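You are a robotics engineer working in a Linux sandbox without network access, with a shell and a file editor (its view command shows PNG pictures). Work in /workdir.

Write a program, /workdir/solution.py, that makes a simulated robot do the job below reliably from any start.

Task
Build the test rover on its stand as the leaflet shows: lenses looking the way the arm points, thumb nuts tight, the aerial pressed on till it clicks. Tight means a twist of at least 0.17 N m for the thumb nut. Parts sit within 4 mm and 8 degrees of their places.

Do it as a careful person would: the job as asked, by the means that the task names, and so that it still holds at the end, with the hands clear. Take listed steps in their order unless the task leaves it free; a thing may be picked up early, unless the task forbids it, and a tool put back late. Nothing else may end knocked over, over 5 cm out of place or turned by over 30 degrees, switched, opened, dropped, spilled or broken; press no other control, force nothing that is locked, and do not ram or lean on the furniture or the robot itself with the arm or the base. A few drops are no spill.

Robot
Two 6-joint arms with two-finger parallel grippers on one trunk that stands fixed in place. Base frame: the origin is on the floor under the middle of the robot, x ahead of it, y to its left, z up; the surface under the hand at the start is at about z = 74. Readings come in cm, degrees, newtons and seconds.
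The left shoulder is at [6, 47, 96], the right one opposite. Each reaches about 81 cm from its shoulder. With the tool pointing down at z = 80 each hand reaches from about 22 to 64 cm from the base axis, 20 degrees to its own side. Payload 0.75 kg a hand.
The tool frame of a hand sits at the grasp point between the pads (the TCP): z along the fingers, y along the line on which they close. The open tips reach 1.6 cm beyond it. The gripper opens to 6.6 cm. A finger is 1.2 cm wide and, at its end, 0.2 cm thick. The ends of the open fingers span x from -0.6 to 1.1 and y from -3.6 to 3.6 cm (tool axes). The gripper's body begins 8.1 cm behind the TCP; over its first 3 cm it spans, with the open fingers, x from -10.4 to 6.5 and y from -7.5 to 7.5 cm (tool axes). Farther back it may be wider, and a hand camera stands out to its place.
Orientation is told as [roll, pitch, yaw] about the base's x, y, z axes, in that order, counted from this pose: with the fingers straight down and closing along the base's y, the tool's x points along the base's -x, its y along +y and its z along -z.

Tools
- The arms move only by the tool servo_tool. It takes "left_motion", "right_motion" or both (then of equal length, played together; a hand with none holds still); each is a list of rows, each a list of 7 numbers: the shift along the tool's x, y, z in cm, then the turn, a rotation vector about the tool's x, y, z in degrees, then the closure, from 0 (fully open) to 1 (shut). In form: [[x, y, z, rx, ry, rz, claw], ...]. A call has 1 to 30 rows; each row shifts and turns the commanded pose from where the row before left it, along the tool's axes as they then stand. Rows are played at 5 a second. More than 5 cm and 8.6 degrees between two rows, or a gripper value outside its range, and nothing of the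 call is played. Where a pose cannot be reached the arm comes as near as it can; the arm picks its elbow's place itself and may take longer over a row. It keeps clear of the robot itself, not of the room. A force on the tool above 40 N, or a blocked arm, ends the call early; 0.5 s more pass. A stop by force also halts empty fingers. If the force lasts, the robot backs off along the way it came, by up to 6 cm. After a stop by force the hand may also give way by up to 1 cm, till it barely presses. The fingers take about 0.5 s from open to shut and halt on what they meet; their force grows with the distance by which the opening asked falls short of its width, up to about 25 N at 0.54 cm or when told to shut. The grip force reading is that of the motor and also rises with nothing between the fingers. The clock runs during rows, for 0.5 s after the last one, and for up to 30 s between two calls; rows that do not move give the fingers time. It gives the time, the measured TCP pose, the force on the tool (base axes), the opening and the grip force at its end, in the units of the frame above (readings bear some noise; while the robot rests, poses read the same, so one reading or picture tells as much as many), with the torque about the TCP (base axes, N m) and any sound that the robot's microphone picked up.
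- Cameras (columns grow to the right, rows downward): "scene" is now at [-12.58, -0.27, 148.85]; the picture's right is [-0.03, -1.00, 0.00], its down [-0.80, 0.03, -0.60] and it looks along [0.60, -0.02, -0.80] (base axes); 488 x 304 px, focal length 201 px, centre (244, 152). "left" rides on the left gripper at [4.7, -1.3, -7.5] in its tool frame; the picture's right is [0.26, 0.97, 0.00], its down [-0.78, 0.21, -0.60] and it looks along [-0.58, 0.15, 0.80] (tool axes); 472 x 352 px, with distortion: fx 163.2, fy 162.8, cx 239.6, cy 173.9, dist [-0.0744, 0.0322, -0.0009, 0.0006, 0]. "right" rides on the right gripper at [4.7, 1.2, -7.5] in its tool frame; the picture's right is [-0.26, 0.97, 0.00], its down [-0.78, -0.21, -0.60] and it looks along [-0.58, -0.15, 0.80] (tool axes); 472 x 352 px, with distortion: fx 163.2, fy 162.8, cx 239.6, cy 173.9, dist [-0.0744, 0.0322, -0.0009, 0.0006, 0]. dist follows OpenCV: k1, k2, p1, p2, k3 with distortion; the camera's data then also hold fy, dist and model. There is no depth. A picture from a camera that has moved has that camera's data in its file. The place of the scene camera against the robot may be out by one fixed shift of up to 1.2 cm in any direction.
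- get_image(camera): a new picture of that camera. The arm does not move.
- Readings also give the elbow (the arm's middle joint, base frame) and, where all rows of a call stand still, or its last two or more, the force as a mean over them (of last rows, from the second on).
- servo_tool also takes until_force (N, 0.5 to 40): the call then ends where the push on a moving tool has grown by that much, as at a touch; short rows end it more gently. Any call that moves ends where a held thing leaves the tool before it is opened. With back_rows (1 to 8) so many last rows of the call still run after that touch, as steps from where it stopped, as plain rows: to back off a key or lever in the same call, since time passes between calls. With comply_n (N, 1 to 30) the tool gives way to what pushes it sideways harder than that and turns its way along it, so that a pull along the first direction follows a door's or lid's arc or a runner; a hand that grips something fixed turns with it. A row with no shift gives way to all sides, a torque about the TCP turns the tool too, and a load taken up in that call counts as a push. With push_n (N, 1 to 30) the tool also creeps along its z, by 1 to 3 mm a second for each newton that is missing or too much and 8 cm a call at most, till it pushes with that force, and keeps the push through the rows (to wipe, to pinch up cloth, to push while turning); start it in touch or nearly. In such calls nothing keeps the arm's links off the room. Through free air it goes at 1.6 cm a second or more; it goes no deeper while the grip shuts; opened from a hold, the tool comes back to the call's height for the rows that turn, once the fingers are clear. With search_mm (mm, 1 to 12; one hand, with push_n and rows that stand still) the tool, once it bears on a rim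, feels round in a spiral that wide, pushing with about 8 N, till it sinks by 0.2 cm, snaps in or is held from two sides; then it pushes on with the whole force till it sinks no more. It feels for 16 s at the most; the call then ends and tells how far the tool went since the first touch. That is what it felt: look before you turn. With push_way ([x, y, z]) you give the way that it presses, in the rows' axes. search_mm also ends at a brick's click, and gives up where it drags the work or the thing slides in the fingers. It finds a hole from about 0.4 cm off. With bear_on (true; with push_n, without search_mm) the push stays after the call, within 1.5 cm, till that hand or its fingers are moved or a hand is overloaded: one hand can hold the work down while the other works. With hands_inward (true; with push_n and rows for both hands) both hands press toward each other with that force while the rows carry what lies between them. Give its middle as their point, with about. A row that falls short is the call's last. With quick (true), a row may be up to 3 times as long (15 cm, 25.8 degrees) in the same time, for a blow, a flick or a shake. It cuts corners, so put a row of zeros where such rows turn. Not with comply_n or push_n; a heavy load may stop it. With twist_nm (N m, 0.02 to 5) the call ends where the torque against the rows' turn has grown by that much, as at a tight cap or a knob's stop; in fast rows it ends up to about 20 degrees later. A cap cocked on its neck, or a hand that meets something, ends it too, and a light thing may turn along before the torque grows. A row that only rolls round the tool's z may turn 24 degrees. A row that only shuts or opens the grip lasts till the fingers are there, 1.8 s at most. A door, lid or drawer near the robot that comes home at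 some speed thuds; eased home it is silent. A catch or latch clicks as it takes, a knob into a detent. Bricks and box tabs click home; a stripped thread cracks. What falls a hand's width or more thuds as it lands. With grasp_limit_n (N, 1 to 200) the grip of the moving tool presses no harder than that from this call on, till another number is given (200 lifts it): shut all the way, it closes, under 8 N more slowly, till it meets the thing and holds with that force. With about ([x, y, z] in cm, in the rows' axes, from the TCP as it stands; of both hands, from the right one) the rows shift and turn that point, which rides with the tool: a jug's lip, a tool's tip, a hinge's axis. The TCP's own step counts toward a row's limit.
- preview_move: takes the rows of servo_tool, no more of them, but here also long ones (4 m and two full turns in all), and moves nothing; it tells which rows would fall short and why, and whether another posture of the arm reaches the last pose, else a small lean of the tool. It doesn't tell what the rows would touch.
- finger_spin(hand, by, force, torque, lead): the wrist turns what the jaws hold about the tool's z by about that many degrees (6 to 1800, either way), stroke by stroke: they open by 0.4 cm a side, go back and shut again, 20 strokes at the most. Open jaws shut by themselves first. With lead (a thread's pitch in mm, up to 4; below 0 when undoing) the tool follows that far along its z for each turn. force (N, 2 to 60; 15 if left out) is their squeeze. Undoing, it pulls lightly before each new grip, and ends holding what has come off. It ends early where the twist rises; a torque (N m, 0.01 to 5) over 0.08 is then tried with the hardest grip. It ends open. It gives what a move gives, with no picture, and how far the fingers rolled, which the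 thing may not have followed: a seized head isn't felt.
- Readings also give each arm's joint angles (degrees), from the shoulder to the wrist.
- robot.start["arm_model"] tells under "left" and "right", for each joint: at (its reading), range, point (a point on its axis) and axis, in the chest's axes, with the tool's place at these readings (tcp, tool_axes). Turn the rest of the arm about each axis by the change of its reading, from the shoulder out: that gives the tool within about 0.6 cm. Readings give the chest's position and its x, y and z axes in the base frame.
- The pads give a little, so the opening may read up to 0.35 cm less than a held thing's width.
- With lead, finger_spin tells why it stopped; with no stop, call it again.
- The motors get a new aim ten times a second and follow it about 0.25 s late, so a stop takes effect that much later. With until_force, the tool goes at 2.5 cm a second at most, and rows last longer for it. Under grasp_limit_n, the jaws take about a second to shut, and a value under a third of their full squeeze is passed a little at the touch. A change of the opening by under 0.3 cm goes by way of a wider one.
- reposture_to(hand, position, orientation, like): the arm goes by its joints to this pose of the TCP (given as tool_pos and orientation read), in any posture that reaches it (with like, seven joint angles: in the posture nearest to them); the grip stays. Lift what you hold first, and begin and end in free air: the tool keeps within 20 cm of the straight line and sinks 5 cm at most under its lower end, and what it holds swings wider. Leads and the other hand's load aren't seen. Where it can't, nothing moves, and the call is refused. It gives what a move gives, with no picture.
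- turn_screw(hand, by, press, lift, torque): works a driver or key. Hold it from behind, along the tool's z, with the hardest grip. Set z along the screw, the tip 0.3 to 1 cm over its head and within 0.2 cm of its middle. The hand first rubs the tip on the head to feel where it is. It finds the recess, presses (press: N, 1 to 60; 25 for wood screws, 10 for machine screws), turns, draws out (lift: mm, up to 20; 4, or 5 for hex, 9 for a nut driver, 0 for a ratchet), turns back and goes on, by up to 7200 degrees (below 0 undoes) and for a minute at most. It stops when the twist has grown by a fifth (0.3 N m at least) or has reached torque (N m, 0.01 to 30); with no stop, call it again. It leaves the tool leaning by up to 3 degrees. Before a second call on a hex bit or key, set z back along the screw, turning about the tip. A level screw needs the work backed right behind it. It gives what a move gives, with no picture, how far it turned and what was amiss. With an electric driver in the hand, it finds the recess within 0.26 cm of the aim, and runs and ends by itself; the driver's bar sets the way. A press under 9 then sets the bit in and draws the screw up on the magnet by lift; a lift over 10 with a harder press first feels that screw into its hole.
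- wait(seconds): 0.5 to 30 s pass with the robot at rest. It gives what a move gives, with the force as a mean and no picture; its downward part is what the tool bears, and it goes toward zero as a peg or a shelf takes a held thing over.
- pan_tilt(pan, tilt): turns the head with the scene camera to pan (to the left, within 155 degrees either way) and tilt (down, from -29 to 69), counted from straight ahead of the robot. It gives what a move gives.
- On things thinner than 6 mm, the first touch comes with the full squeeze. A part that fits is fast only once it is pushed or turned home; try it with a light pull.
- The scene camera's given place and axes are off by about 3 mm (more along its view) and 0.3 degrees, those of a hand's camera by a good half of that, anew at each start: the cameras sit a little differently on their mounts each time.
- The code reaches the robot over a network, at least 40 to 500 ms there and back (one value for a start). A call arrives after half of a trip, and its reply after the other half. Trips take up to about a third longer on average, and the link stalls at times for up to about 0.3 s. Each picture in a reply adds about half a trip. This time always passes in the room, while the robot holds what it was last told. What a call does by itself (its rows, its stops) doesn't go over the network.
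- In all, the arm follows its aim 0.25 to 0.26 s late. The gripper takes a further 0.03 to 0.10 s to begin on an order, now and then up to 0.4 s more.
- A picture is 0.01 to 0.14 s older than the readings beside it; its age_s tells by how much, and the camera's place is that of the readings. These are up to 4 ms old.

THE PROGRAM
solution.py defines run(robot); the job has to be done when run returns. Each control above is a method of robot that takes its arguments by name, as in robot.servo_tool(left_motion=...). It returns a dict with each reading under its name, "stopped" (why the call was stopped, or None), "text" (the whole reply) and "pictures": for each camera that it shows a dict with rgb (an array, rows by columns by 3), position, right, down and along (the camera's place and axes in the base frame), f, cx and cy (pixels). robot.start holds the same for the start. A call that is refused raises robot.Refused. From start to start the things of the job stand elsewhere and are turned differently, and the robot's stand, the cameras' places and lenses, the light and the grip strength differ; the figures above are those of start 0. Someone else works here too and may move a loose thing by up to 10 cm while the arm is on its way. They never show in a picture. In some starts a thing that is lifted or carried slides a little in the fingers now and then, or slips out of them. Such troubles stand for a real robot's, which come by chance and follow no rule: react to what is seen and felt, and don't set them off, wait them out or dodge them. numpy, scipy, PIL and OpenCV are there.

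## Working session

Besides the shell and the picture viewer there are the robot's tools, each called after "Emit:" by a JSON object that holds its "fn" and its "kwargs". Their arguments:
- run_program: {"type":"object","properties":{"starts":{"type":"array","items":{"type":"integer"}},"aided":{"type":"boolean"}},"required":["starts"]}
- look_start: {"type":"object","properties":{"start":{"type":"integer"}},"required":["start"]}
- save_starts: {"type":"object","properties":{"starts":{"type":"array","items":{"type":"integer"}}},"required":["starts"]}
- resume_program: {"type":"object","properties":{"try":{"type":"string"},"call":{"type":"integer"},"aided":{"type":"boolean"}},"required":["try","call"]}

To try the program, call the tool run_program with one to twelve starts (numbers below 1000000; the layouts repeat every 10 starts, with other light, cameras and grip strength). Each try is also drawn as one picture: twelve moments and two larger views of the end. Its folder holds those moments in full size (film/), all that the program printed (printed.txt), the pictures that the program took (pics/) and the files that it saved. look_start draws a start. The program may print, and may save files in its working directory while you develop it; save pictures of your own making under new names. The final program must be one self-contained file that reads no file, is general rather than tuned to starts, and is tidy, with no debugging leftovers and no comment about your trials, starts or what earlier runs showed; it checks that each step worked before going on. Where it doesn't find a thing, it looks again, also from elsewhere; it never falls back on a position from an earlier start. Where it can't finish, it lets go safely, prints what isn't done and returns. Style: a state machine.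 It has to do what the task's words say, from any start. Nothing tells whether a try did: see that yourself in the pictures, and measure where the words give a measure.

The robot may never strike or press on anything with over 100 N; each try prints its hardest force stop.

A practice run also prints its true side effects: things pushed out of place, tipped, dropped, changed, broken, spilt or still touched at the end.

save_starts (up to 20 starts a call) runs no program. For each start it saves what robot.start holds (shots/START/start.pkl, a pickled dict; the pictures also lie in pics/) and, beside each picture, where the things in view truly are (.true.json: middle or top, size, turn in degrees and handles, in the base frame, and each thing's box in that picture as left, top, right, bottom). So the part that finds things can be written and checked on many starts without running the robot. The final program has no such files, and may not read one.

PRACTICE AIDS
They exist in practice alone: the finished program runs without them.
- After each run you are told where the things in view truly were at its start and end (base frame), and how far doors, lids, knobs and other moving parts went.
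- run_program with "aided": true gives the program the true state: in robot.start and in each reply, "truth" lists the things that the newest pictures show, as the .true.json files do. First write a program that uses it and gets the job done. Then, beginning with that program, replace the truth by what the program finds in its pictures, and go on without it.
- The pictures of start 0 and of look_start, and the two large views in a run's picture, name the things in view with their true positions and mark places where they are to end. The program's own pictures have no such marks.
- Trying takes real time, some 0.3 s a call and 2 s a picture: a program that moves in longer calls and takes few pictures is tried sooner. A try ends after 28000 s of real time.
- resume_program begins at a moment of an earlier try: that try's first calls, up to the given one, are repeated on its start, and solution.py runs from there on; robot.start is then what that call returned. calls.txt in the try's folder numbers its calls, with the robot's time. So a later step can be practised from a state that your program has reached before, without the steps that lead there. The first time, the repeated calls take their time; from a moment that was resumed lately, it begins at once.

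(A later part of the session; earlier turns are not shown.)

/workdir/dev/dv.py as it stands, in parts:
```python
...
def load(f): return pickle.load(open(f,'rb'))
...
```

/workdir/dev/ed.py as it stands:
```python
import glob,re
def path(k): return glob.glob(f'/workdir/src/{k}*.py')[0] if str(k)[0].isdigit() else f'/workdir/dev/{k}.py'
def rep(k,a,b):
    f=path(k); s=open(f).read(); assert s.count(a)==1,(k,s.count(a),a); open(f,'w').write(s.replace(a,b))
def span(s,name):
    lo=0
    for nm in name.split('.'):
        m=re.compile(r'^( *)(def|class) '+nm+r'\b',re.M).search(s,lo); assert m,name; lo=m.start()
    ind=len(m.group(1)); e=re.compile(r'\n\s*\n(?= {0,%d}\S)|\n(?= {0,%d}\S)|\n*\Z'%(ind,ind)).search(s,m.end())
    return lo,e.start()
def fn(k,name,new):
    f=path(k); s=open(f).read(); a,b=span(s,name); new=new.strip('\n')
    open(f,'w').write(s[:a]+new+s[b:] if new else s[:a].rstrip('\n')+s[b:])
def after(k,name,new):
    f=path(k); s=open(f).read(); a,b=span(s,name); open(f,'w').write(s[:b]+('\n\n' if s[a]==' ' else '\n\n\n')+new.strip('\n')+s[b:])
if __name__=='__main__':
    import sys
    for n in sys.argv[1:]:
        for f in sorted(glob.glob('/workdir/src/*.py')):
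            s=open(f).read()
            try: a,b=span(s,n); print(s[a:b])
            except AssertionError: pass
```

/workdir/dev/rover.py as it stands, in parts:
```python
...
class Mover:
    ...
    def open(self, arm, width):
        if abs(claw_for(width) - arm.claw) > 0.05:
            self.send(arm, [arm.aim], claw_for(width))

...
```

```bash
cd /workdir/dev; cat harness.py; ./py ed.py Builder.tighten Builder.stroke widest_swing
```

```text
# development wrapper: logging, truth-based finding, checkpoints
import sys,os,pickle,time,json,glob,traceback; sys.path.insert(0,'/workdir/dev')
from rover import *
import rover
np.set_printoptions(precision=2,suppress=True,linewidth=220)
K={'rover chassis':CHASSIS,'wheel leg':LEG,'rover battery':BATTERY,'rover computer':COMPUTER,'rover deck':DECK,'solar wing':WING,'camera mast':MAST,'camera head':HEAD,'dish aerial':DISH,'coring arm':CORER,'thumb nut':NUT,'whip aerial':WHIP}
KINDS={k.name:k for k in list(K.values())+[NUT,WHIP]}
T0=time.time(); G={'n':0,'pic':0,'truth':None,'B':None,'t':0}; LOG=[]
def say(*a): print('[%d %ds %ds]'%(G['n'],G['t'],time.time()-T0),*a,flush=True)
class Spy:
    def __init__(s,r): s.r=r; s.start=r.start; s.Refused=r.Refused
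    def __getattr__(s,k):
        def f(**a):
            r=getattr(s.r,k)(**a); G['n']+=1; G['t']=r.get('time',G['t'])
            if r.get('truth'):
                old=[t for t in G['truth'] or [] if t['name'] not in [x['name'] for x in r['truth']] or (t['name'] in('wheel leg','solar wing') and t not in r['truth'])]; G['truth']=r['truth']+old[:30]
            if G['t']>G.get('until',9999): raise SystemError
            if k=='get_image': G['last']=r['pictures'][a['camera']]
            if r.get('stopped'): say('STOPPED',r['stopped'])
            odd=[l for l in r['text'].split('\n') if l and not l.startswith(('left_','right_','time','chest','head pan','left joints','right joints','truth','stops so far','stopped in'))]
            if odd and k!='get_image': say('TEXT',odd)
            return r
        return f
def tw(a,b,p): t=twist_between(a,b,p); return np.r_[np.degrees(t[:3]).round(1),t[3:]]
def true_of(part):
    c=[t for t in G['truth'] or [] if K.get(t['name']) is part.kind]
    if not c or G['B'] is None: return ''
    p=carry(G['B'],part.centre); t=min(c,key=lambda t:norm(t['centre']-p))
    return 'est-true %s yaw %.0f/%.0f tilt %.0f/%.0f'%(p-t['centre'],np.degrees(np.arctan2(part.pose[1,0],part.pose[0,0])),t['yaw'],np.degrees(np.arccos(min(1,part.pose[2,2]))),t['tilt'])
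def wrap(cls,name):
    def deco(f):
        old=getattr(cls,name); setattr(cls,name,lambda s,*a,**k:f(old,s,*a,**k))
    return deco
@wrap(Mover,'send')
def _(old,s,arm,aims,*a,**k):
    q0,a0=arm.joints,arm.aim
    try: return old(s,arm,aims,*a,**k)
    finally: LOG.append(dict(n=G['n'],side=arm.side,q0=q0,a0=a0,aims=np.array(aims),q=arm.joints,held=arm.part and arm.part.name,by=sys._getframe(2).f_code.co_name,F=s.reply[arm.side+'_contact_force'],M=s.reply[arm.side+'_moment']))
def force(s,arm): return 'F%s M%s'%(np.round(s.reply[arm.side+'_contact_force']).astype(int),np.array(s.reply[arm.side+'_moment']))
@wrap(Mover,'approach')
def _(old,s,arm,tools):
    try: old(s,arm,tools)
    finally: say('    approach',arm.side[0],'err',tw(tools[-1],arm.tool,tools[-1][:3,3]))
@wrap(Mover,'step')
def _(old,s,arm,t):
    old(s,arm,t); d=G.get('way')
    if d: G['trail'].append('%d,%d,%d'%tuple((100*(d.part.pose-d.target)[:3,3]).round()))
@wrap(Descent,'sink')
def _(old,s,floor,give):
    G['way'],G['trail']=s,['(%d)'%(100*s.height)]
    try: r=old(s,floor,give)
    finally: G['way']=None
    say('    sink',s.arm.side[0],'to %d,%d'%tuple((100*(s.tool_at(0)-s.target@s.arm.grip)[:2,3]).round()),':',' '.join(G['trail']),'lag %.2f/%.2f'%(s.lag,give),tw(s.target,s.part.pose,EZ)[:3]); return r
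@wrap(Mover,'aim_at')
def _(old,s,arm,aim):
    q0,a0=arm.joints,arm.aim
    try: return old(s,arm,aim)
    finally: LOG.append(dict(n=G['n'],side=arm.side,q0=q0,a0=a0,aims=np.array([aim]),q=arm.joints,held=arm.part and arm.part.name,by='aim',F=s.reply[arm.side+'_contact_force'],M=s.reply[arm.side+'_moment']))
def seat_err():
    b=G['builder']
    if not b.part or not b.job: return ''
    e=tw(b.world.nearest_seat(b.job,b.part.pose),b.part.pose,b.part.pose[:3,3]); return 'seat%s'%e if norm(e[3:5])<2 else ''
@wrap(Mover,'wiggle')
def _(old,s,arm,*a): old(s,arm,*a); say('    wiggle',a,force(s,arm),seat_err())
@wrap(Mover,'draw')
def _(old,s,arm,h):
    t,n=arm.tool,G['n']
    try: old(s,arm,h)
    finally: say('    draw',arm.side[0],'%.1f'%h,G['n']-n,(arm.tool-t)[:3,3],force(s,arm))
@wrap(Mover,'press')
def _(old,s,arm,p,n): old(s,arm,p,n); say('    press',n,force(s,arm),seat_err())
@wrap(Mover,'travel')
def _(old,s,arm,q): old(s,arm,q); say('    travel',arm.side,q.round().astype(int),'dq',arm.joints-q)
OBSERVE=World.observe
@wrap(World,'observe')
def _(old,s,arm,view):
    b=G.get('builder'); part=b and b.part; p0=view.pose; q0=part and part.pose; c=old(s,arm,view); G['pic']+=1
    say('    look',G['pic'],arm.side,'none' if c is None else '%.2f'%c.backing()[0],'cam %.1f %.2f'%(angle_between(p0,view.pose),norm(p0[:3,3]-view.centre)),
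        *(['%.2f/%d'%c.backing(part),'moved',tw(q0,part.pose,part.centre),true_of(part)] if part and c and part in c.bodies else []))
    pickle.dump(dict(pic=G['last'],side=arm.side,pose=view.pose,prior=p0,past=np.packbits(view.past_fingers),mount=view.mount,tool=arm.tool,width=arm.width,n=G['n'],truth=G['truth'],B=G['B'],focus=part and part in s.parts and s.parts.index(part),
        parts=[(p.name,p.pose,bool(s.holder(p)),p.job is not None) for p in s.parts]),open('p%03d.pkl'%G['pic'],'wb'))
    return c
@wrap(Planner,'route')
def _(old,s,most=3):
    t=time.time(); c,r=old(s,most)
    if most: say('  route %.1f (%.1fs)'%(c,time.time()-t),[(x.arm.side,float(x.width),'HERE SEAT REST AIR'.split()[x.station.role],'tilt %.0f'%np.degrees(np.arccos(-(x.station.pose@x.grip)[2,2]))) for x in r])
    return c,r
class P(pickle.Pickler):
    def persistent_id(s,o):
        if isinstance(o,Spy): return ('robot',)
        if isinstance(o,Kind): return ('kind',o.name)
        if isinstance(o,Shape): return ('shape',next((k for k,v in KINDS.items() if v.shape is o),None))
class U(pickle.Unpickler):
    def persistent_load(s,i): return G.get('robot') if i[0]=='robot' else KINDS[i[1]] if i[0]=='kind' else i[1] and KINDS[i[1]].shape
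def restore(f):
    b,state,g=U(open(f,'rb')).load(); G.update(g); w=World([],b.world.arms[0].root@inverse(b.world.arms[0].shoulder)); b.world.fixed,b.world.beyond=w.fixed,w.beyond; G['builder']=b
    for o in b.world.parts+[b]:
        if o.job: o.job=min((j for st in LEAFLET for j in st if j.kind is o.job.kind),key=lambda j:abs(j.x-o.job.x)+abs(j.y-o.job.y))
    return b,getattr(b,state)
def watch(b):
    for nm in 'locate survey choose search inspect plan pick hand_over set_down rake fit tighten click check review recover let_go finish'.split():
        if hasattr(Builder,nm):
            def f(old,s,*a,nm=nm):
                if s.world and not a: P(open('ck_%04d_%s.pkl'%(G['n'],nm),'wb')).dump((s,nm,{k:G[k] for k in('n','pic','B')}))
                say(nm.upper(),s.part and s.part.name,['','aside','rake'][s.purpose],s.job and s.job[2:4],*a)
                if G.get('stop') and G['stop'](s,nm): return None
                r=old(s,*a)
                if nm=='check' and s.part.job: say('  SEATED?',s.part.name,tw(s.world.nearest_seat(s.job,s.part.pose),s.part.pose,s.part.pose[:3,3]))
                return r
            wrap(Builder,nm)(f)
@wrap(Scout,'admit')
def _(old,s,p,g):
    old(s,p,g); say('  admit',p.name,p.centre.round(1),'%.2f'%g.backing,true_of(p) or 'up %.2f'%p.pose[2,2])
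def truth_of(s):
    seen={}
    for c in ['scene','left','right']:
        for t in json.load(open(f'/workdir/shots/{s%10}/pics/000_{c}.true.json'))['things']: seen[(t['name'],tuple(t['centre']))]=t
    return list(seen.values())
def bench_of(s):
    d=[t for t in truth_of(s) if t['name']=='rover deck'][0]['centre']; return shift(d[0]-4.5,d[1]+34,75)
def world_of(s,start):
    Bi=inverse(bench_of(s)); w=World([Arm(h,start) for h in('left','right')],Bi)
    for t in truth_of(s):
        k=K[t['name']]; w.add(Part(k,Bi@shift(*t['centre'])@turn(EZ,t['yaw'])@turn(EY,t['tilt'])@shift(*-k.shape.middle)),RESTING); w.parts[-1].odd=t['tilt']>0
    return w
def tr(t):
    say('TROUBLE',t,'in',[f.name for f in traceback.extract_tb(t.__traceback__) if 'rover' in f.filename][1:])
    G['tr']=G.get('tr',0)+1
    if G['tr']>G.get('most',99): raise SystemError
rover.DEV_TROUBLE=tr; rover.DEV_SAY=say
@wrap(Scout,'find_in_hand')
def _(old,s,arm,v):
    g=arm.grip; r=old(s,arm,v); say('    in_hand',r,tw(np.eye(4),inverse(g)@arm.grip,np.zeros(3)),np.array([d[0] for d in DEV[-5:]])); return r
def main(robot,begin=None,resume=None,stop=None):
    G['robot']=spy=Spy(robot); G['stop']=stop; s=int(os.getcwd().split('start')[-1].split('_')[0]); G['B']=bench_of(s); G['s']=s
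    watch(None)
    try:
        if resume: b,state=restore(resume)
        else: G['builder']=b=Builder(spy); state=None
        if begin: state=begin(b) or state
        b.run(state or b.locate)
    except Exception: print(traceback.format_exc()[-1500:])
    pickle.dump(LOG,open('moves.pkl','wb')); say('END cpu %.0f'%time.process_time()); print(' '*G.get('pad',3000))
def skipping(skip):
    old=World.open_steps; World.open_steps=lambda s:[st for st in old(s) if not any(st[0] in LEAFLET[i] for i in skip)]
def side_view(b,o,p,elev,dist=13,seen=()):
    C=frame(Rotation.random(9000,random_state=1).as_matrix(),p)@shift(z=-dist)@turn(EX,-18); q=o.solve(C@inverse(o.mount)); d=unit(C[:,:3,3]-p)
    c=strain(q)+abs(q-o.joints).max(1)/100+10*abs(d[:,2]-elev)+sum(4*np.maximum(d@e,0)**2 for e in seen)
    for i in np.argsort(c)[:300]:
        if np.isfinite(c[i]) and clearance(b.world.obstacles(),*o.balls(q[i],6.6),3)>1.5: b.mover.open(o,6.6); b.mover.travel(o,q[i]); b.mover.look(o); say('SHOWN',G['pic']); return d[i]
def by_truth(b):
    b.world=world_of(G['s'],b.robot.start); b.mover=Mover(b.robot,b.world)
    b.scout=Scout(b.mover)
    for a in b.world.arms: b.mover.look(a)
    return b.choose
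def no_tighten():
    def f(old,s): s.part.fast=True; s.part.kind.proud_dev=1; say('(tighten skipped)'); return s.choose
    wrap(Builder,'tighten')(f)
def go_on(n=5):
    old=World.open_steps
    def f(s):
        b=G.get('builder'); held=b and b.world and b.world.holder(b.part)
        return list(filter(None,([j for j in st if not b or b.troubles[j]<n or (held and j==b.job)] for st in old(s))))
    World.open_steps=f; rover.MOST_TROUBLES=n
    def tighten(self):
        """Screws the nut down, stroke by stroke, till it holds against more than the twist that counts as tight."""
        nut, mover = self.part, self.mover
        arm, grips = widest_swing(self.world, nut, NUT_OPENING)
        for verified in (False, True):
            mover.park(self.world.other(arm))
            mover.open(arm, NUT_OPENING)
            mover.travel(arm, arm.solve(shift(*self.world.seat(self.job)[:3, 3] + 2 * EZ) @ grips[0]))
            if self.look(arm) > 0.5 or verified:
                break
            self.verify(nut)
        turned, stalls = 0, 0
        while stalls < 3 and turned < 3100:
            angle, stalled = self.stroke(arm, grips, (0, 1 / 3, 2 / 3)[stalls], 1, 0.21)
            turned, stalls = turned + angle, (stalls + 1 if angle < 60 else 1) if stalled else 0
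        nut.fast = stalls == 3 or any(self.stroke(arm, grips, 0.5, 0.5, 0.17)[1] for _ in range(4))
        mover.slide(arm, shift(z=2) @ arm.tool @ shift(z=-3))
        self.world.loosen([nut], spread(0, (0, 0, 0.4)))
        self.world.nudge()
        mover.look(arm)
        DEV_SAY("  NUT at", (nut.pose - self.world.seat(self.job))[:3, 3], turned, stalls, nut.fast)  # DEV
        if not nut.fast:
            raise Trouble("the nut does not get tight")
        return self.choose
    def stroke(self, arm, grips, share, pace, twist):
        """Grips the nut so far into the swing and turns it on. Gives the angle, and whether the twist stopped it."""
        mover, tools = self.mover, shift(*self.world.seat(self.job)[:3, 3]) @ grips
        first = int(share * len(grips))
        back = np.linspace(angle_between(grips, arm.tool).argmin(), first, 12).round().astype(int)
        over = arm.solve(shift(z=1.8) @ tools[back])
        mover.trace(arm, [np.array([arm.joints, over[0]]), over], (0.5, 2.5), quick=True)
        mover.approach(arm, [shift(z=height) @ tools[first] for height in (0.8, 0)])
        mover.open(arm, 0)
        if abs(arm.width - NUT.holds[0].width) > 0.5:
            raise Trouble("the grip missed")
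        try:
            mover.trace(arm, [arm.solve(tools[first:])], pace, twist_nm=twist)
            stalled = False
        except Stopped:
            stalled = True
        angle = 6 * (angle_between(grips, arm.tool).argmin() - first)
        DEV_SAY("  stroke", first, angle, len(grips), stalled, (arm.tool - tools[first + angle // 6])[:3, 3], arm.width, mover.reply[arm.side + "_moment"], (mover.reply["stopped"] or "")[10:90])  # DEV
        mover.open(arm, NUT_OPENING)
        return angle, stalled
def widest_swing(world, nut, opening):
    """The arm, and its tool's poses about the nut's seat, for the best clockwise stroke round the nut's axis."""
    found = []
    for arm, tilt in itertools.product(world.arms, range(-60, 61, 10)):
        height = 0.3 + 0.85 * np.cos(np.radians(tilt)) + 0.7 * abs(np.sin(np.radians(tilt)))
        grips = shift(z=height) @ turn(EZ, -np.arange(0, 720, 6)) @ turn(EY, 180 + tilt) @ PAD @ shift(z=-0.8)
        tools = shift(*world.seat(nut.job)[:3, 3]) @ grips
        joints, elbows = arm.solve(tools), arm.solve(shift(z=2) @ tools)[:, 2]
        good = ((strain(joints) < 4) & (elbows > 36) & (abs(np.gradient(joints, axis=0)).max(1) < 16)
                & (hand_gaps(world.obstacles(nut), shift(z=0.35) @ tools, opening) > 0.25))
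        ends = np.flatnonzero(np.diff(np.r_[0, good, 0])).reshape(-1, 2)
        found += [(min(last - first, 40) - abs(tilt) / 8, arm, grips[first:last][:46]) for first, last in ends]
    merit, arm, grips = max(found, key=lambda swing: swing[0], default=(0, None, ()))
    if len(grips) < 5:
        raise Trouble("no room to turn the nut")
    return arm, grips
```

```bash
cd /workdir/dev; ls ../runs/044_start160 | head -80 | tr '\n' ' '; ./l2 044s160 170 186; cat > t4.py <<'E'
import pickle,glob
for f in sorted(glob.glob('/workdir/runs/044_start160/p0[3-9]*.pkl')):
    d=pickle.load(open(f,'rb'))
    if 135<d['n']<200: print(f[-8:],d['n'],d['side'],[t['name'] for t in d['truth'] or []][:30])
E
./py t4.py
```

```text
calls.txt ck_0000_locate.pkl ck_0006_survey.pkl ck_0046_choose.pkl ck_0046_inspect.pkl ck_0051_pick.pkl ck_0051_plan.pkl ck_0064_fit.pkl ck_0064_plan.pkl ck_0083_check.pkl ck_0089_choose.pkl ck_0089_review.pkl ck_0094_choose.pkl ck_0094_inspect.pkl ck_0098_pick.pkl ck_0098_plan.pkl ck_0110_fit.pkl ck_0110_plan.pkl ck_0131_check.pkl ck_0136_choose.pkl ck_0136_inspect.pkl ck_0141_pick.pkl ck_0141_plan.pkl ck_0153_fit.pkl ck_0153_plan.pkl ck_0174_check.pkl ck_0179_choose.pkl ck_0179_tighten.pkl ck_0183_recover.pkl ck_0184_choose.pkl ck_0184_tighten.pkl ck_0187_recover.pkl ck_0188_choose.pkl ck_0188_tighten.pkl ck_0191_recover.pkl ck_0192_choose.pkl ck_0192_tighten.pkl ck_0195_recover.pkl ck_0196_choose.pkl ck_0203_inspect.pkl ck_0210_pick.pkl ck_0210_plan.pkl ck_0226_plan.pkl ck_0226_rake.pkl ck_0246_plan.pkl ck_0246_rake.pkl ck_0264_plan.pkl ck_0264_set_down.pkl ck_0290_choose.pkl ck_0290_inspect.pkl ck_0295_pick.pkl ck_0295_plan.pkl ck_0308_fit.pkl ck_0308_plan.pkl ck_0431_check.pkl ck_0436_choose.pkl ck_0436_tighten.pkl ck_0440_recover.pkl ck_0441_choose.pkl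 ck_0441_tighten.pkl ck_0444_recover.pkl ck_0445_choose.pkl ck_0445_tighten.pkl ck_0448_recover.pkl ck_0449_choose.pkl ck_0449_tighten.pkl ck_0452_recover.pkl ck_0453_choose.pkl ck_0453_pick.pkl ck_0453_plan.pkl ck_0468_fit.pkl ck_0468_plan.pkl ck_0539_check.pkl ck_0544_choose.pkl ck_0544_pick.pkl ck_0544_plan.pkl ck_0560_fit.pkl ck_0560_plan.pkl ck_0595_check.pkl ck_0600_choose.pkl 171 sink r to 0,0 : (19) -15,-20,16 -10,-18,15 lag 1.20/1.05 [-.1 -.1 -.6]
172 wiggle () F[-1 -2 10] seat[-.4 -.1 0. -.16 -.25 .35]
173 look 57 right .86 c.1 .06 .84/42 m[.2 .4 -.2 -.02 -.05 .15] 
174 look 58 left .90 c.0 .01 .81/18 m[-1.2 -.1 .4 -0. -.03 .04] 
174 CHECK thumb nut (8.6, 0)
179 look 59 right .85 c.1 .05 .99/68 m[1.2 -.8 .2 .11 .13 -.05] 
179 SEATED? thumb nut [-.1 -.6 0. -0. .01 .54]
179 TIGHTEN thumb nut (8.6, 0)
182 look 60 right .86 c.0 .10 .87/77 m[.2 -.2 -0. -.01 .01 0.] 
183 TROUBLE min() iterable argument is empty in []
184 TIGHTEN thumb nut (8.6, 0)
186 look 61 right .87 c.1 .05 .94/78 m[.4 0. -.2 -.01 -.03 -.02] 
p046.pkl 136 right ['rover chassis', 'wheel leg', 'wheel leg', 'wheel leg', 'wheel leg', 'wheel leg', 'wheel leg', 'rover battery', 'rover computer', 'rover deck', 'solar wing', 'solar wing', 'camera mast', 'camera head', 'dish aerial', 'coring arm', 'wheel leg', 'wheel leg', 'wheel leg']
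p047.pkl 139 right ['rover chassis', 'wheel leg', 'wheel leg', 'wheel leg', 'wheel leg', 'wheel leg', 'wheel leg', 'rover battery', 'rover computer', 'rover deck', 'solar wing', 'solar wing', 'camera mast', 'camera head', 'dish aerial', 'coring arm', 'wheel leg', 'wheel leg', 'wheel leg']
p048.pkl 141 right ['rover chassis', 'wheel leg', 'wheel leg', 'wheel leg', 'wheel leg', 'wheel leg', 'wheel leg', 'rover battery', 'rover computer', 'rover deck', 'solar wing', 'solar wing', 'camera mast', 'camera head', 'dish aerial', 'coring arm', 'wheel leg', 'wheel leg', 'wheel leg']
p049.pkl 144 right ['rover chassis', 'wheel leg', 'wheel leg', 'wheel leg', 'wheel leg', 'wheel leg', 'wheel leg', 'rover battery', 'rover computer', 'rover deck', 'solar wing', 'solar wing', 'camera mast', 'camera head', 'dish aerial', 'coring arm', 'wheel leg', 'wheel leg', 'wheel leg']
p050.pkl 147 right ['rover chassis', 'wheel leg', 'wheel leg', 'wheel leg', 'wheel leg', 'wheel leg', 'wheel leg', 'rover battery', 'rover computer', 'rover deck', 'solar wing', 'solar wing', 'camera mast', 'camera head', 'dish aerial', 'coring arm', 'wheel leg', 'wheel leg', 'wheel leg']
p051.pkl 153 right ['rover chassis', 'wheel leg', 'wheel leg', 'wheel leg', 'wheel leg', 'wheel leg', 'wheel leg', 'rover battery', 'rover computer', 'rover deck', 'solar wing', 'solar wing', 'camera mast', 'camera head', 'dish aerial', 'coring arm', 'wheel leg', 'wheel leg', 'wheel leg']
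p052.pkl 155 right ['rover chassis', 'wheel leg', 'wheel leg', 'wheel leg', 'wheel leg', 'wheel leg', 'wheel leg', 'rover battery', 'rover computer', 'rover deck', 'solar wing', 'solar wing', 'camera mast', 'camera head', 'dish aerial', 'coring arm', 'wheel leg', 'wheel leg', 'wheel leg']
p053.pkl 159 right ['rover chassis', 'wheel leg', 'wheel leg', 'wheel leg', 'wheel leg', 'wheel leg', 'wheel leg', 'rover battery', 'rover computer', 'rover deck', 'solar wing', 'solar wing', 'camera mast', 'camera head', 'dish aerial', 'coring arm', 'wheel leg', 'wheel leg', 'wheel leg']
p054.pkl 160 left ['rover chassis', 'wheel leg', 'wheel leg', 'wheel leg', 'wheel leg', 'wheel leg', 'wheel leg', 'rover battery', 'rover computer', 'rover deck', 'solar wing', 'solar wing', 'camera mast', 'camera head', 'dish aerial', 'coring arm', 'wheel leg', 'wheel leg', 'wheel leg']
p055.pkl 168 right ['rover chassis', 'wheel leg', 'wheel leg', 'wheel leg', 'wheel leg', 'wheel leg', 'wheel leg', 'rover battery', 'rover computer', 'rover deck', 'solar wing', 'solar wing', 'camera mast', 'camera head', 'dish aerial', 'coring arm', 'wheel leg', 'wheel leg', 'wheel leg']
p056.pkl 169 left ['rover chassis', 'wheel leg', 'wheel leg', 'wheel leg', 'wheel leg', 'wheel leg', 'wheel leg', 'rover battery', 'rover computer', 'rover deck', 'solar wing', 'solar wing', 'camera mast', 'camera head', 'dish aerial', 'coring arm', 'wheel leg', 'wheel leg', 'wheel leg']
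p057.pkl 173 right ['rover chassis', 'wheel leg', 'wheel leg', 'wheel leg', 'wheel leg', 'wheel leg', 'wheel leg', 'rover battery', 'rover computer', 'rover deck', 'solar wing', 'solar wing', 'camera mast', 'camera head', 'dish aerial', 'coring arm', 'wheel leg', 'wheel leg', 'wheel leg']
p058.pkl 174 left ['rover chassis', 'wheel leg', 'wheel leg', 'wheel leg', 'wheel leg', 'wheel leg', 'wheel leg', 'rover battery', 'rover computer', 'rover deck', 'solar wing', 'solar wing', 'camera mast', 'camera head', 'dish aerial', 'coring arm', 'wheel leg', 'wheel leg', 'wheel leg']
p059.pkl 179 right ['rover chassis', 'wheel leg', 'wheel leg', 'wheel leg', 'wheel leg', 'wheel leg', 'wheel leg', 'rover battery', 'rover computer', 'rover deck', 'solar wing', 'solar wing', 'camera mast', 'camera head', 'dish aerial', 'coring arm', 'wheel leg', 'wheel leg', 'wheel leg', 'wheel leg']
p060.pkl 182 right ['rover chassis', 'wheel leg', 'wheel leg', 'wheel leg', 'wheel leg', 'wheel leg', 'wheel leg', 'rover battery', 'rover computer', 'rover deck', 'solar wing', 'solar wing', 'camera mast', 'camera head', 'dish aerial', 'coring arm', 'wheel leg', 'wheel leg', 'wheel leg', 'wheel leg']
p061.pkl 186 right ['rover chassis', 'wheel leg', 'wheel leg', 'wheel leg', 'wheel leg', 'wheel leg', 'wheel leg', 'rover battery', 'rover computer', 'rover deck', 'solar wing', 'solar wing', 'camera mast', 'camera head', 'dish aerial', 'coring arm', 'wheel leg', 'wheel leg', 'wheel leg', 'wheel leg']
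p062.pkl 190 right ['rover chassis', 'wheel leg', 'wheel leg', 'wheel leg', 'wheel leg', 'wheel leg', 'wheel leg', 'rover battery', 'rover computer', 'rover deck', 'solar wing', 'solar wing', 'camera mast', 'camera head', 'dish aerial', 'coring arm', 'wheel leg', 'wheel leg', 'wheel leg', 'wheel leg']
p063.pkl 194 right ['rover chassis', 'wheel leg', 'wheel leg', 'wheel leg', 'wheel leg', 'wheel leg', 'wheel leg', 'rover battery', 'rover computer', 'rover deck', 'solar wing', 'solar wing', 'camera mast', 'camera head', 'dish aerial', 'coring arm', 'wheel leg', 'wheel leg', 'wheel leg', 'wheel leg']
p064.pkl 199 left ['rover chassis', 'wheel leg', 'wheel leg', 'wheel leg', 'wheel leg', 'wheel leg', 'wheel leg', 'rover battery', 'rover computer', 'rover deck', 'solar wing', 'solar wing', 'camera mast', 'camera head', 'dish aerial', 'coring arm', 'wheel leg', 'wheel leg', 'wheel leg', 'wheel leg']
```

```bash
cd /workdir/dev; grep -n -i "nut" ../src/30_models.py ../src/55_parts.py; ./py ed.py Mover.open Mover.trace Mover.send Mover.call Mover.approach; grep -n "stroke\|NUT at" ../runs/043_start160/printed.txt | cut -c1-190 | head -70
```

```text
../src/30_models.py:97:def nut_model():
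../src/55_parts.py:92:NUT = Kind("thumb nut", nut_model(), around(2.45, [(0, 0, 1.2)]) + around(2.45, [(0, 0, 1.45)], 2)
../src/55_parts.py:120:    [Job(NUT, CHASSIS, x * 8.6, 0, 4.87, 0) for x in SIDES],
    def open(self, arm, width):
        if abs(claw_for(width) - arm.claw) > 0.05:
            self.send(arm, [arm.aim], claw_for(width))
    def trace(self, arm, paths, pace=1.0, **options):
        """Follows paths of joint angles one after the other, easing into and out of each."""
        joints = [arm.joints[None]]
        for path, pace in zip(paths, np.broadcast_to(pace, len(paths))):
            poses = links(path)[2]
            lengths = np.r_[0, np.maximum(norm(np.diff(poses[:, :3, 3], axis=0), axis=1) / 4,
                                          angle_between(poses[1:], poses[:-1]) / 8).cumsum()] / pace
            speeds = np.ones(int(lengths[-1]) + 2)
            speeds[[0, -1]] = 0.4
            marks = speeds.cumsum() * lengths[-1] / speeds.sum()
            joints.append(np.transpose([np.interp(marks, lengths, column) for column in path.T]))
        joints = np.vstack(joints)
        changes = joints[1:] - joints[np.maximum(np.arange(len(joints) - 1) - 1, 0)]
        changes[-1] = joints[-1] - paths[-1][len(paths[-1]) // 2]
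        self.send(arm, arm.aim_for(joints[1:], changes), **options)
    def send(self, arm, aims, claws=None, **options):
        """Takes the arm's aim through these joint angles, a row for each."""
        aims, rows = np.vstack([arm.aim, np.clip(aims, *JOINT_ENDS)]), []
        claws = np.broadcast_to(arm.claw if claws is None else claws, len(aims) - 1)
        poses, longest = links(aims)[2], 2.95 if options.get("quick") else 0.98
        for step, claw in zip(inverse(poses[:-1]) @ poses[1:], claws):
            twist = twist_between(np.eye(4), step, np.zeros(3))
            count = 1 + int(max(norm(twist[3:]) / 5, np.degrees(norm(twist[:3])) / 8.6) / longest)
            rows += [np.r_[twist[3:] @ rotation_by(twist[:3] * n / count) / count, np.degrees(twist[:3]) / count,
                           claw].tolist() for n in range(count)]
        arm.aim, arm.claw, arm.strays = aims[-1], claws[-1], arm.strays + 1
        for first in range(0, len(rows), 30):
            self.call(arm, "servo_tool", **{arm.side + "_motion": rows[first:first + 30]}, **options)
    def call(self, arm, control, **arguments):
        self.reply = getattr(self.robot, control)(**arguments)
        text = self.reply["text"]
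        for sound in re.findall("snap|click|pop", " ".join(re.findall("heard:.*", text))):
            self.clicked = sound != "pop"
        for each in self.world.arms:
            each.read(self.reply)
        self.world.follow_hands()
        if self.reply["stopped"] or "stopped in row" in text or "out of reach" in text:
            arm.aim, arm.strays = arm.joints, np.inf
            if arm.part and "left the tool" in text:
                arm.part.misses, arm.part = 2, None
            raise Stopped(self.reply["stopped"] or "the arm fell short")
    def approach(self, arm, tools):
        """Steps through poses, each step making up for the error of the one before."""
        for tool in tools[:-1]:
            self.step(arm, tool)
        for allowed in (0.45, 0.55, 0.7):
            self.step(arm, tools[-1])
            if norm((arm.tool - tools[-1])[:3, 3]) < allowed:
                return
        raise Trouble("something is in the way")
1084:[1627 2196s 3421s]   stroke 0 102 18 False [-0.05 -0.04 -0.08] 2.4 [0.09, -0.03, 0.08] 
1086:[1633 2207s 3438s]   stroke 0 102 18 False [-0.03 -0.04 -0.16] 2.35 [0.09, -0.12, 0.08] 
1088:[1639 2217s 3453s]   stroke 0 102 18 False [-0.05 -0.08 -0.22] 2.38 [0.02, 0.0, 0.11] 
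1090:[1645 2227s 3469s]   stroke 0 102 18 False [ 0.07 -0.1  -0.09] 2.35 [0.13, -0.07, 0.08] 
1092:[1652 2239s 3489s]   stroke 0 102 18 False [-0.11 -0.07 -0.36] 2.38 [0.08, -0.07, 0.13] 
1094:[1658 2249s 3511s]   stroke 0 102 18 False [ 0.05 -0.14 -0.12] 2.38 [0.0, 0.02, 0.09] 
1096:[1664 2261s 3542s]   stroke 0 102 18 False [-0.   -0.17 -0.49] 2.35 [0.04, -0.03, 0.14] 
1098:[1670 2272s 3573s]   stroke 0 102 18 False [ 0.06 -0.13 -0.06] 2.4 [0.11, -0.06, 0.12] 
1100:[1676 2282s 3606s]   stroke 0 102 18 False [ 0.06 -0.17 -0.25] 2.35 [0.1, -0.03, 0.11] 
1102:[1682 2295s 3640s]   stroke 0 102 18 False [-0.06 -0.12 -0.16] 2.35 [0.04, 0.06, 0.12] 
1104:[1688 2305s 3668s]   stroke 0 102 18 False [ 0.01 -0.14 -0.45] 2.4 [0.09, -0.07, 0.14] 
1106:[1694 2317s 3700s]   stroke 0 102 18 False [-0.   -0.13 -0.18] 2.35 [0.17, 0.01, 0.12] 
1108:[1701 2329s 3723s]   stroke 0 102 18 False [-0.13 -0.1  -0.43] 2.35 [0.1, -0.02, 0.08] 
1110:[1707 2339s 3744s]   stroke 0 102 18 False [ 0.08 -0.17 -0.07] 2.4 [0.1, -0.03, 0.14] 
1112:[1713 2350s 3769s]   stroke 0 102 18 False [-0.04 -0.14 -0.33] 2.35 [0.04, -0.08, 0.09] 
1114:[1719 2360s 3794s]   stroke 0 102 18 False [-0.07 -0.11 -0.3 ] 2.38 [0.0, 0.01, 0.1] 
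1116:[1725 2370s 3814s]   stroke 0 102 18 False [ 0.11 -0.17 -0.04] 2.4 [0.09, -0.05, 0.07] 
1118:[1731 2381s 3837s]   stroke 0 102 18 False [-0.09 -0.11 -0.4 ] 2.35 [0.1, -0.05, 0.1] 
1120:[1737 2392s 3862s]   stroke 0 102 18 False [ 0.05 -0.18 -0.08] 2.4 [-0.01, 0.0, 0.12] 
1122:[1743 2402s 3879s]   stroke 0 102 18 False [ 0.02 -0.16 -0.35] 2.35 [0.0, 0.05, 0.09] 
1124:[1749 2412s 3895s]   stroke 0 102 18 False [-0.03 -0.13 -0.23] 2.35 [0.14, -0.04, 0.11] 
1126:[1755 2423s 3912s]   stroke 0 102 18 False [ 0.01 -0.16 -0.08] 2.38 [0.02, 0.0, 0.16] 
1128:[1761 2437s 3932s]   stroke 0 102 18 False [ 0.97 -0.53  0.46] 1.73 [0.1, -0.14, 0.17] 
1130:[1768 2449s 3947s]   stroke 0 102 18 False [ 0.88 -0.5   0.28] 1.89 [0.13, -0.12, 0.48] 
1132:[1774 2462s 3968s]   stroke 0 102 18 False [ 0.91 -0.54  0.28] 1.78 [0.05, -0.16, 0.18] 
1134:[1780 2473s 3984s]   stroke 0 102 18 False [ 1.1  -0.65  0.41] 1.38 [0.18, -0.19, 0.19] 
1137:[1786 2482s 4000s]   stroke 0 24 18 True [-0.1   0.27 -0.1 ] 2.38 [0.04, -0.03, -0.12]  row 5 (right hand): the torque grew by the amount asked; the commanded pose is 
1139:[1792 2493s 4020s]   stroke 6 66 18 False [ 0.79 -0.49  0.36] 1.92 [0.19, -0.17, 0.43] 
1142:[1798 2505s 4043s]   stroke 0 96 18 True [ 1.28 -0.73  0.74] 0.0 [0.0, 0.04, -0.12]  row 14 (right hand): the held thing left the tool; the commanded pose is now th
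1144:[1804 2515s 4059s]   stroke 6 66 18 False [ 0.83 -0.49  0.16] 1.97 [0.18, -0.18, 0.31] 
1147:[1810 2527s 4078s]   stroke 0 96 18 True [ 1.25 -0.72  0.72] 0.0 [0.01, -0.01, -0.05]  row 14 (right hand): the held thing left the tool; the commanded pose is now th
1149:[1816 2538s 4095s]   stroke 6 66 18 False [ 0.79 -0.52  0.2 ] 1.94 [-0.04, -0.1, 0.14] 
1151:[1822 2548s 4112s]   stroke 0 102 18 False [ 0.8  -0.51  0.12] 1.97 [0.24, -0.22, 0.31] 
1153:[1828 2558s 4130s]   stroke 9 48 18 False [ 0.86 -0.51  0.14] 1.97 [0.21, -0.2, 0.3] 
1155:[1834 2569s 4144s]   stroke 9 48 18 False [ 0.12 -0.31 -0.23] 2.35 [0.08, 0.0, 0.13] 
1157:[1840 2579s 4157s]   stroke 9 48 18 False [ 0.82 -0.53  0.11] 1.97 [0.2, -0.27, 0.31] 
1159:[1846 2589s 4169s]   stroke 9 48 18 False [ 0.86 -0.52  0.07] 1.97 [0.15, -0.21, 0.29] 
1161:[1849 2592s 4173s]   NUT at [ 0.02 -0.02 -0.14] 3168 0 False
1169:[1857 2609s 4191s]   stroke 0 102 18 False [-0.19 -0.01 -0.12] 2.38 [0.08, 0.02, 0.15] 
1171:[1863 2622s 4209s]   stroke 0 102 18 False [-0.15 -0.03 -0.02] 2.38 [0.04, 0.05, 0.19] 
1173:[1869 2634s 4226s]   stroke 0 102 18 False [-0.14 -0.04 -0.15] 2.38 [0.07, 0.05, 0.13] 
1175:[1875 2647s 4247s]   stroke 0 102 18 False [-0.14  0.02  0.05] 2.38 [-0.01, 0.01, 0.14] 
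1177:[1881 2660s 4267s]   stroke 0 102 18 False [-0.16  0.01 -0.02] 2.38 [0.0, 0.02, 0.18] 
1179:[1887 2672s 4285s]   stroke 0 102 18 False [-0.12 -0.03 -0.05] 2.38 [0.05, 0.02, 0.18] 
1181:[1893 2685s 4305s]   stroke 0 102 18 False [-0.2  -0.02 -0.13] 2.4 [0.08, 0.02, 0.17] 
1183:[1899 2698s 4323s]   stroke 0 102 18 False [-0.12  0.   -0.03] 2.4 [0.04, 0.07, 0.16] 
1185:[1905 2710s 4342s]   stroke 0 102 18 False [-0.21  0.01 -0.05] 2.4 [0.04, 0.03, 0.14] 
1187:[1911 2723s 4358s]   stroke 0 102 18 False [-0.19  0.02 -0.14] 2.4 [0.02, 0.03, 0.19] 
1189:[1917 2735s 4374s]   stroke 0 102 18 False [-0.11 -0.    0.04] 2.4 [0.04, 0.02, 0.15] 
1191:[1923 2748s 4390s]   stroke 0 102 18 False [-0.11  0.02  0.01] 2.4 [0.04, 0.03, 0.16] 
1193:[1929 2760s 4407s]   stroke 0 102 18 False [-0.1  -0.04 -0.01] 2.4 [0.0, -0.06, 0.18] 
1195:[1935 2771s 4423s]   stroke 0 102 18 False [-0.07 -0.01  0.01] 2.4 [0.06, 0.02, 0.15] 
1197:[1941 2783s 4439s]   stroke 0 102 18 False [-0.09  0.02  0.01] 2.4 [0.01, -0.05, 0.18] 
1199:[1947 2795s 4454s]   stroke 0 102 18 False [-0.1  -0.02  0.01] 2.4 [0.05, 0.04, 0.16] 
1201:[1953 2808s 4471s]   stroke 0 102 18 False [-0.11  0.02 -0.07] 2.4 [-0.05, 0.05, 0.13] 
1203:[1959 2820s 4486s]   stroke 0 102 18 False [-0.12 -0.02 -0.  ] 2.4 [0.08, 0.03, 0.17] 
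1205:[1965 2832s 4502s]   stroke 0 102 18 False [-0.12 -0.01  0.04] 2.4 [-0.01, 0.03, 0.15] 
1207:[1971 2844s 4521s]   stroke 0 102 18 False [-0.07 -0.03  0.05] 2.4 [-0.04, 0.0, 0.13] 
1209:[1978 2857s 4541s]   stroke 0 102 18 False [-0.18  0.04 -0.09] 2.4 [0.07, 0.01, 0.16] 
1211:[1984 2870s 4562s]   stroke 0 102 18 False [ 0.02 -0.03  0.12] 2.4 [0.12, 0.0, 0.21] 
1213:[1990 2880s 4577s]   stroke 0 102 18 False [-0.19  0.02 -0.13] 2.4 [0.07, 0.05, 0.14] 
1215:[1996 2892s 4593s]   stroke 0 102 18 False [-0.12 -0.01 -0.08] 2.4 [0.06, 0.05, 0.21] 
1218:[2002 2905s 4613s]   stroke 0 102 18 True [ 1.21 -0.85  0.87] 0.0 [0.05, 0.04, -0.07]  row 14 (right hand): the held thing left the tool; the commanded pose is now th
1220:[2008 2916s 4629s]   stroke 6 66 18 False [-0.09 -0.07  0.  ] 2.4 [0.0, 0.04, 0.16] 
1222:[2014 2927s 4646s]   stroke 0 102 18 False [-0.24 -0.02 -0.12] 2.4 [0.06, -0.01, 0.21] 
1224:[2020 2939s 4661s]   stroke 0 102 18 False [-0.08 -0.08  0.03] 2.4 [-0.05, -0.03, 0.14] 
1226:[2026 2950s 4675s]   stroke 0 102 18 False [-0.21 -0.05 -0.26] 2.4 [0.08, 0.02, 0.2] 
1228:[2032 2963s 4690s]   stroke 0 102 18 False [-0.11 -0.02 -0.05] 2.4 [-0.03, -0.07, 0.19] 
1230:[2038 2976s 4706s]   stroke 0 102 18 False [-0.14  0.   -0.02] 2.4 [0.11, 0.0, 0.18] 
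1232:[2044 2987s 4720s]   stroke 9 48 18 False [-0.15 -0.04 -0.07] 2.4 [0.08, -0.02, 0.21] 
```

```bash
cd /workdir/dev; cat see.py; ./py see.py 044s160 59 60 S=4 2>&1 | tail -3
```

```text
# see.py run ids... [c=half] [d=0] [S=scale] [n=cols] [N=size] [at=x,y,z] [top=rows]
from dv import *
KINDS={k.name:k for k in vars(rover).copy().values() if isinstance(k,Kind)}
def rundir(r): return r if '/' in r else sorted(glob.glob('/workdir/runs/*start'+r[1:]) if r[0]=='s' else glob.glob('/workdir/runs/'+r+'*'))[-1]
W=World([],np.eye(4))
def pic(run,i):
    d=load('%s/p%03d.pkl'%(run,i)); v=View(d['pic'],d['pose']); v.d=d
    if 'past' in d: v.open=np.unpackbits(d['past']).reshape(v.open.shape)
    v.hide_fingers(d.get('mount',inverse(d['tool'])@d['pose']),d['width'])
    return v,[Part(KINDS[p[0]],p[1]) for p in d['parts']]
if __name__=='__main__':
    o=dict(a.split('=') for a in sys.argv if '=' in a); a=[a for a in sys.argv[1:] if '=' not in a]; run=rundir(a[0]); ims=[]
    for i in a[1:]:
        if ':' in i: r,i=i.split(':'); run=rundir(r)
        v,parts=pic(run,int(i)); f=v.d['focus']; crop=None
        if 'c' in o: crop=(eval(o['at']) if 'at' in o else carry(parts[f].pose,eval(o['lp'])) if 'lp' in o else parts[f].centre,float(o['c']),int(o.get('N',400)))
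        S=float(o.get('S',1.5)) if not crop else min(8,crop[2]/(2*crop[1]*v.focal/abs(v.project(np.array(crop[0],float))[1])))
        im=overlay(v,W.fixed+parts,S=S,crop=crop,dots=o.get('d')!='0')
        if not crop: im=im[:int(S*int(o.get('top',260)))].copy()
        ims.append(lab(im,i))
    sheet(ims,min(len(ims),int(o.get('n',4 if 'c' in o else 2))))
    def rundir(r): return r if '/' in r else sorted(glob.glob('/workdir/runs/*start'+r[1:]) if r[0]=='s' else glob.glob('/workdir/runs/'+r+'*'))[-1]
                                             ~~~~~~~~~~~~~~~~~~~~~~~~~~~~~~~~~~~~~~~~~~~~~~~~~~~~~~~~~~~~~~~~~~~~~~~~~~~~~~~~~~~~~~~~~~~~~~~~~~~^^^^
IndexError: list index out of range
```

```bash
cd /workdir/dev; ./py ed.py nut_model claw_for; sed -n 88,96p ../src/55_parts.py; grep -n "PAD\b" ../src/*.py | head; ./py see.py 044_start160 60 61 62 64 c=3 d=0 N=450 n=4; grep -n "stroke\|NUT at" ../runs/043_start160/printed.txt | cut -c1-190 | sed -n 70,140p
```

```text
def nut_model():
    return (rod(BLACK, 1.22, (0.6, 1.78)) + rod(SLATE, 1.21, (1.7, 1.79)) + rod(BLACK, 0.8, (0, 0.6))
            + rod(BLACK, 0.3, (1, 1.8)))
def claw_for(width):
    return float(np.clip(0.988 - width / 6.76, 0, 1))
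             homes=shift(-17, -14, 3.14) @ turn(EZ, range(0, 360, 90)))
DECK = Kind("deck", deck_model(),
            across(EX, 2.65, [(0, 0, 1.4)]) + across(EY, 2.3, [(0, 0, 1.4)])
            + across(EZ, 0.35, [(x * 3.6, y * 5.7, 0.19) for x in SIDES for y in SIDES], 6), 360, 1.9, True)
NUT = Kind("thumb nut", nut_model(), around(2.45, [(0, 0, 1.2)]) + around(2.45, [(0, 0, 1.45)], 2)
           + around(2.5, [(0, 0, 1.45)], LAST_RESORT, slant=15) + across(EZ, 1.8, [(0, 0, 0.9)], 5),
           30, 0.95, True, proud=0.46)
WING = Kind("solar wing", wing_model(),
            across(EX, 3, [(0, 0, 0.9)]) + across(EY, 2.1, [(0, 0, 1.1)], 1)
../src/55_parts.py:7:PAD = shift(-0.3, 0, 0)
../src/55_parts.py:51:            tools = (closing[:, None] @ turn(EY, tilts) @ PAD @ shift(z=-depth)).reshape(-1, 4, 4)
../src/70_plan.py:295:        grips = shift(z=height) @ turn(EZ, -np.arange(0, 720, 6)) @ turn(EY, 180 + tilt) @ PAD @ shift(z=-0.8)
../src/78_scout.py:91:        pads = arm.tool @ inverse(PAD) @ shift(z=0.6)
1232:[2044 2987s 4720s]   stroke 9 48 18 False [-0.15 -0.04 -0.07] 2.4 [0.08, -0.02, 0.21] 
1234:[2050 2997s 4731s]   stroke 9 48 18 False [-0.15 -0.04 -0.17] 2.4 [0.09, 0.01, 0.23] 
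1236:[2056 3007s 4742s]   stroke 9 48 18 False [-0.19 -0.05 -0.15] 2.4 [0.05, 0.07, 0.2] 
1238:[2062 3017s 4752s]   stroke 9 48 18 False [-0.1  -0.07 -0.17] 2.4 [0.06, 0.04, 0.21] 
1240:[2065 3020s 4756s]   NUT at [-0.01 -0.01 -0.09] 3126 0 False
1248:[2072 3037s 4774s]   stroke 0 102 18 False [-0.   -0.11  0.1 ] 2.4 [0.03, 0.0, 0.19] 
1250:[2078 3048s 4788s]   stroke 0 102 18 False [-0.15 -0.09 -0.11] 2.4 [0.05, 0.04, 0.22] 
1252:[2084 3060s 4803s]   stroke 0 102 18 False [-0.11 -0.08 -0.04] 2.4 [0.02, -0.07, 0.22] 
1254:[2090 3072s 4817s]   stroke 0 102 18 False [-0.07 -0.11 -0.06] 2.4 [0.06, 0.08, 0.23] 
1256:[2096 3082s 4830s]   stroke 0 102 18 False [-0.18 -0.08 -0.19] 2.4 [0.08, 0.09, 0.2] 
1258:[2102 3095s 4849s]   stroke 0 102 18 False [-0.08 -0.06  0.  ] 2.4 [-0.07, 0.0, 0.2] 
1260:[2108 3107s 4866s]   stroke 0 102 18 False [-0.15 -0.03 -0.13] 2.4 [0.05, -0.01, 0.26] 
1262:[2114 3119s 4881s]   stroke 0 102 18 False [-0.09 -0.08 -0.05] 2.4 [0.06, -0.02, 0.22] 
1265:[2120 3127s 4892s]   stroke 0 0 18 True [-0.15  0.03  0.03] 2.38 [-0.02, -0.02, -0.07]  row 3 (right hand): the torque grew by the amount asked; the commanded pose is 
1267:[2126 3137s 4907s]   stroke 6 66 18 False [-0.15 -0.02 -0.11] 2.4 [0.05, 0.04, 0.18] 
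1270:[2132 3145s 4917s]   stroke 0 0 18 True [-0.16  0.02 -0.04] 2.38 [-0.06, -0.05, -0.07]  row 3 (right hand): the torque grew by the amount asked; the commanded pose is 
1272:[2138 3156s 4930s]   stroke 6 66 18 False [-0.08 -0.05  0.01] 2.4 [0.04, 0.01, 0.24] 
1275:[2144 3164s 4938s]   stroke 0 0 18 True [-0.14 -0.08 -0.21] 2.38 [-0.06, -0.04, -0.1]  row 3 (right hand): the torque grew by the amount asked; the commanded pose is 
1277:[2150 3173s 4948s]   stroke 6 66 18 False [-0.12 -0.04 -0.08] 2.4 [0.04, 0.03, 0.21] 
1279:[2156 3184s 4961s]   stroke 0 102 18 False [-0.14 -0.   -0.1 ] 2.4 [0.05, 0.03, 0.23] 
1281:[2162 3196s 4978s]   stroke 0 102 18 False [-0.2   0.02 -0.17] 2.4 [0.05, 0.07, 0.27] 
1284:[2168 3204s 4987s]   stroke 0 0 18 True [-0.17  0.06 -0.04] 2.38 [-0.07, 0.0, -0.07]  row 3 (right hand): the torque grew by the amount asked; the commanded pose is 
1286:[2174 3216s 5003s]   stroke 6 66 18 False [-0.14 -0.01 -0.06] 2.4 [0.04, 0.04, 0.25] 
1288:[2180 3228s 5022s]   stroke 0 102 18 False [-0.08  0.01 -0.05] 2.4 [0.07, -0.07, 0.25] 
1290:[2186 3240s 5037s]   stroke 0 102 18 False [-0.18  0.02 -0.07] 2.4 [0.1, 0.04, 0.23] 
1293:[2192 3248s 5046s]   stroke 0 0 18 True [-0.14  0.03 -0.03] 2.38 [-0.07, -0.1, -0.03]  row 3 (right hand): the torque grew by the amount asked; the commanded pose is 
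1295:[2198 3259s 5061s]   stroke 6 66 18 False [-0.19  0.03 -0.02] 2.4 [-0.02, -0.09, 0.26] 
1298:[2204 3268s 5073s]   stroke 0 0 18 True [-0.15  0.07 -0.09] 2.38 [-0.03, -0.02, -0.11]  row 3 (right hand): the torque grew by the amount asked; the commanded pose is 
1300:[2210 3277s 5093s]   stroke 6 66 18 False [-0.07  0.04 -0.01] 2.4 [0.05, 0.02, 0.23] 
1302:[2216 3289s 5115s]   stroke 0 102 18 False [-0.2   0.02 -0.16] 2.4 [-0.03, 0.02, 0.23] 
1304:[2222 3300s 5132s]   stroke 0 102 18 False [-0.07  0.03  0.02] 2.4 [0.0, 0.01, 0.24] 
1306:[2228 3311s 5146s]   stroke 0 102 18 False [-0.09  0.04  0.06] 2.4 [-0.04, 0.05, 0.21] 
1308:[2235 3324s 5161s]   stroke 0 102 18 False [-0.12  0.03 -0.09] 2.4 [0.07, 0.06, 0.22] 
1311:[2241 3332s 5171s]   stroke 0 0 18 True [-0.15 -0.08 -0.45] 2.38 [-0.07, 0.0, 0.04]  row 3 (right hand): the torque grew by the amount asked; the commanded pose is 
1313:[2247 3343s 5185s]   stroke 6 66 18 False [-0.31  0.06 -0.35] 2.4 [0.05, 0.03, 0.21] 
1315:[2253 3355s 5204s]   stroke 0 102 18 False [-0.29  0.05 -0.21] 2.4 [0.02, 0.02, 0.27] 
1317:[2259 3368s 5223s]   stroke 0 102 18 False [-0.32  0.09 -0.25] 2.4 [0.09, 0.06, 0.24] 
1319:[2265 3381s 5241s]   stroke 0 102 18 False [-0.23  0.09 -0.19] 2.4 [0.03, 0.08, 0.23] 
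1322:[2272 3389s 5252s]   stroke 0 0 18 True [-0.12 -0.15 -0.34] 2.38 [-0.04, 0.0, -0.06]  row 3 (right hand): the torque grew by the amount asked; the commanded pose is 
1324:[2278 3400s 5274s]   stroke 6 66 18 False [-0.31  0.08 -0.29] 2.4 [0.09, 0.04, 0.26] 
1327:[2284 3408s 5287s]   stroke 0 0 18 True [-0.14  0.03 -0.15] 2.38 [-0.07, -0.04, -0.08]  row 3 (right hand): the torque grew by the amount asked; the commanded pose is 
1329:[2290 3419s 5309s]   stroke 6 66 18 False [-0.16  0.03 -0.03] 2.4 [0.01, 0.04, 0.26] 
1331:[2296 3432s 5336s]   stroke 0 102 18 False [-0.09  0.07  0.02] 2.4 [0.03, -0.06, 0.2] 
1333:[2302 3445s 5359s]   stroke 0 102 18 False [-0.29  0.08 -0.24] 2.4 [0.01, 0.13, 0.22] 
1335:[2308 3456s 5381s]   stroke 0 102 18 False [-0.23  0.07 -0.16] 2.4 [0.02, 0.05, 0.28] 
1337:[2314 3467s 5400s]   stroke 0 102 18 False [-0.29  0.08 -0.24] 2.4 [0.05, 0.03, 0.25] 
1339:[2320 3478s 5420s]   stroke 0 102 18 False [-0.12  0.04 -0.04] 2.4 [0.05, 0.03, 0.22] 
1342:[2326 3488s 5437s]   stroke 0 36 18 True [-0.05  0.04 -0.03] 2.38 [0.06, -0.06, -0.15]  row 6 (right hand): the torque grew by the amount asked; the commanded pose is 
1344:[2332 3497s 5457s]   stroke 6 66 18 False [-0.18  0.04 -0.13] 2.4 [0.02, 0.05, 0.3] 
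1346:[2338 3508s 5473s]   stroke 9 48 18 False [-0.02  0.03  0.  ] 2.4 [0.0, -0.01, 0.3] 
1349:[2344 3518s 5485s]   stroke 9 42 18 True [-0.15 -0.05 -0.01] 2.35 [0.03, -0.04, -0.1]  row 12 (right hand): the torque grew by the amount asked; the commanded pose is
1351:[2347 3521s 5488s]   NUT at [-0.02 -0.02 -0.09] 3144 0 TrueTraceback (most recent call last):
  File "/workdir/dev/see.py", line 16, in <module>
    if 'c' in o: crop=(eval(o['at']) if 'at' in o else carry(parts[f].pose,eval(o['lp'])) if 'lp' in o else parts[f].centre,float(o['c']),int(o.get('N',400)))
                                                                                                            ~~~~~^^^
TypeError: list indices must be integers or slices, not NoneType
```

```bash
cd /workdir/dev; ./py see.py 044_start160 49 50 51 54 57 58 60 61 c=2.5 d=0 N=400 n=4
```

```text
(no output)
```

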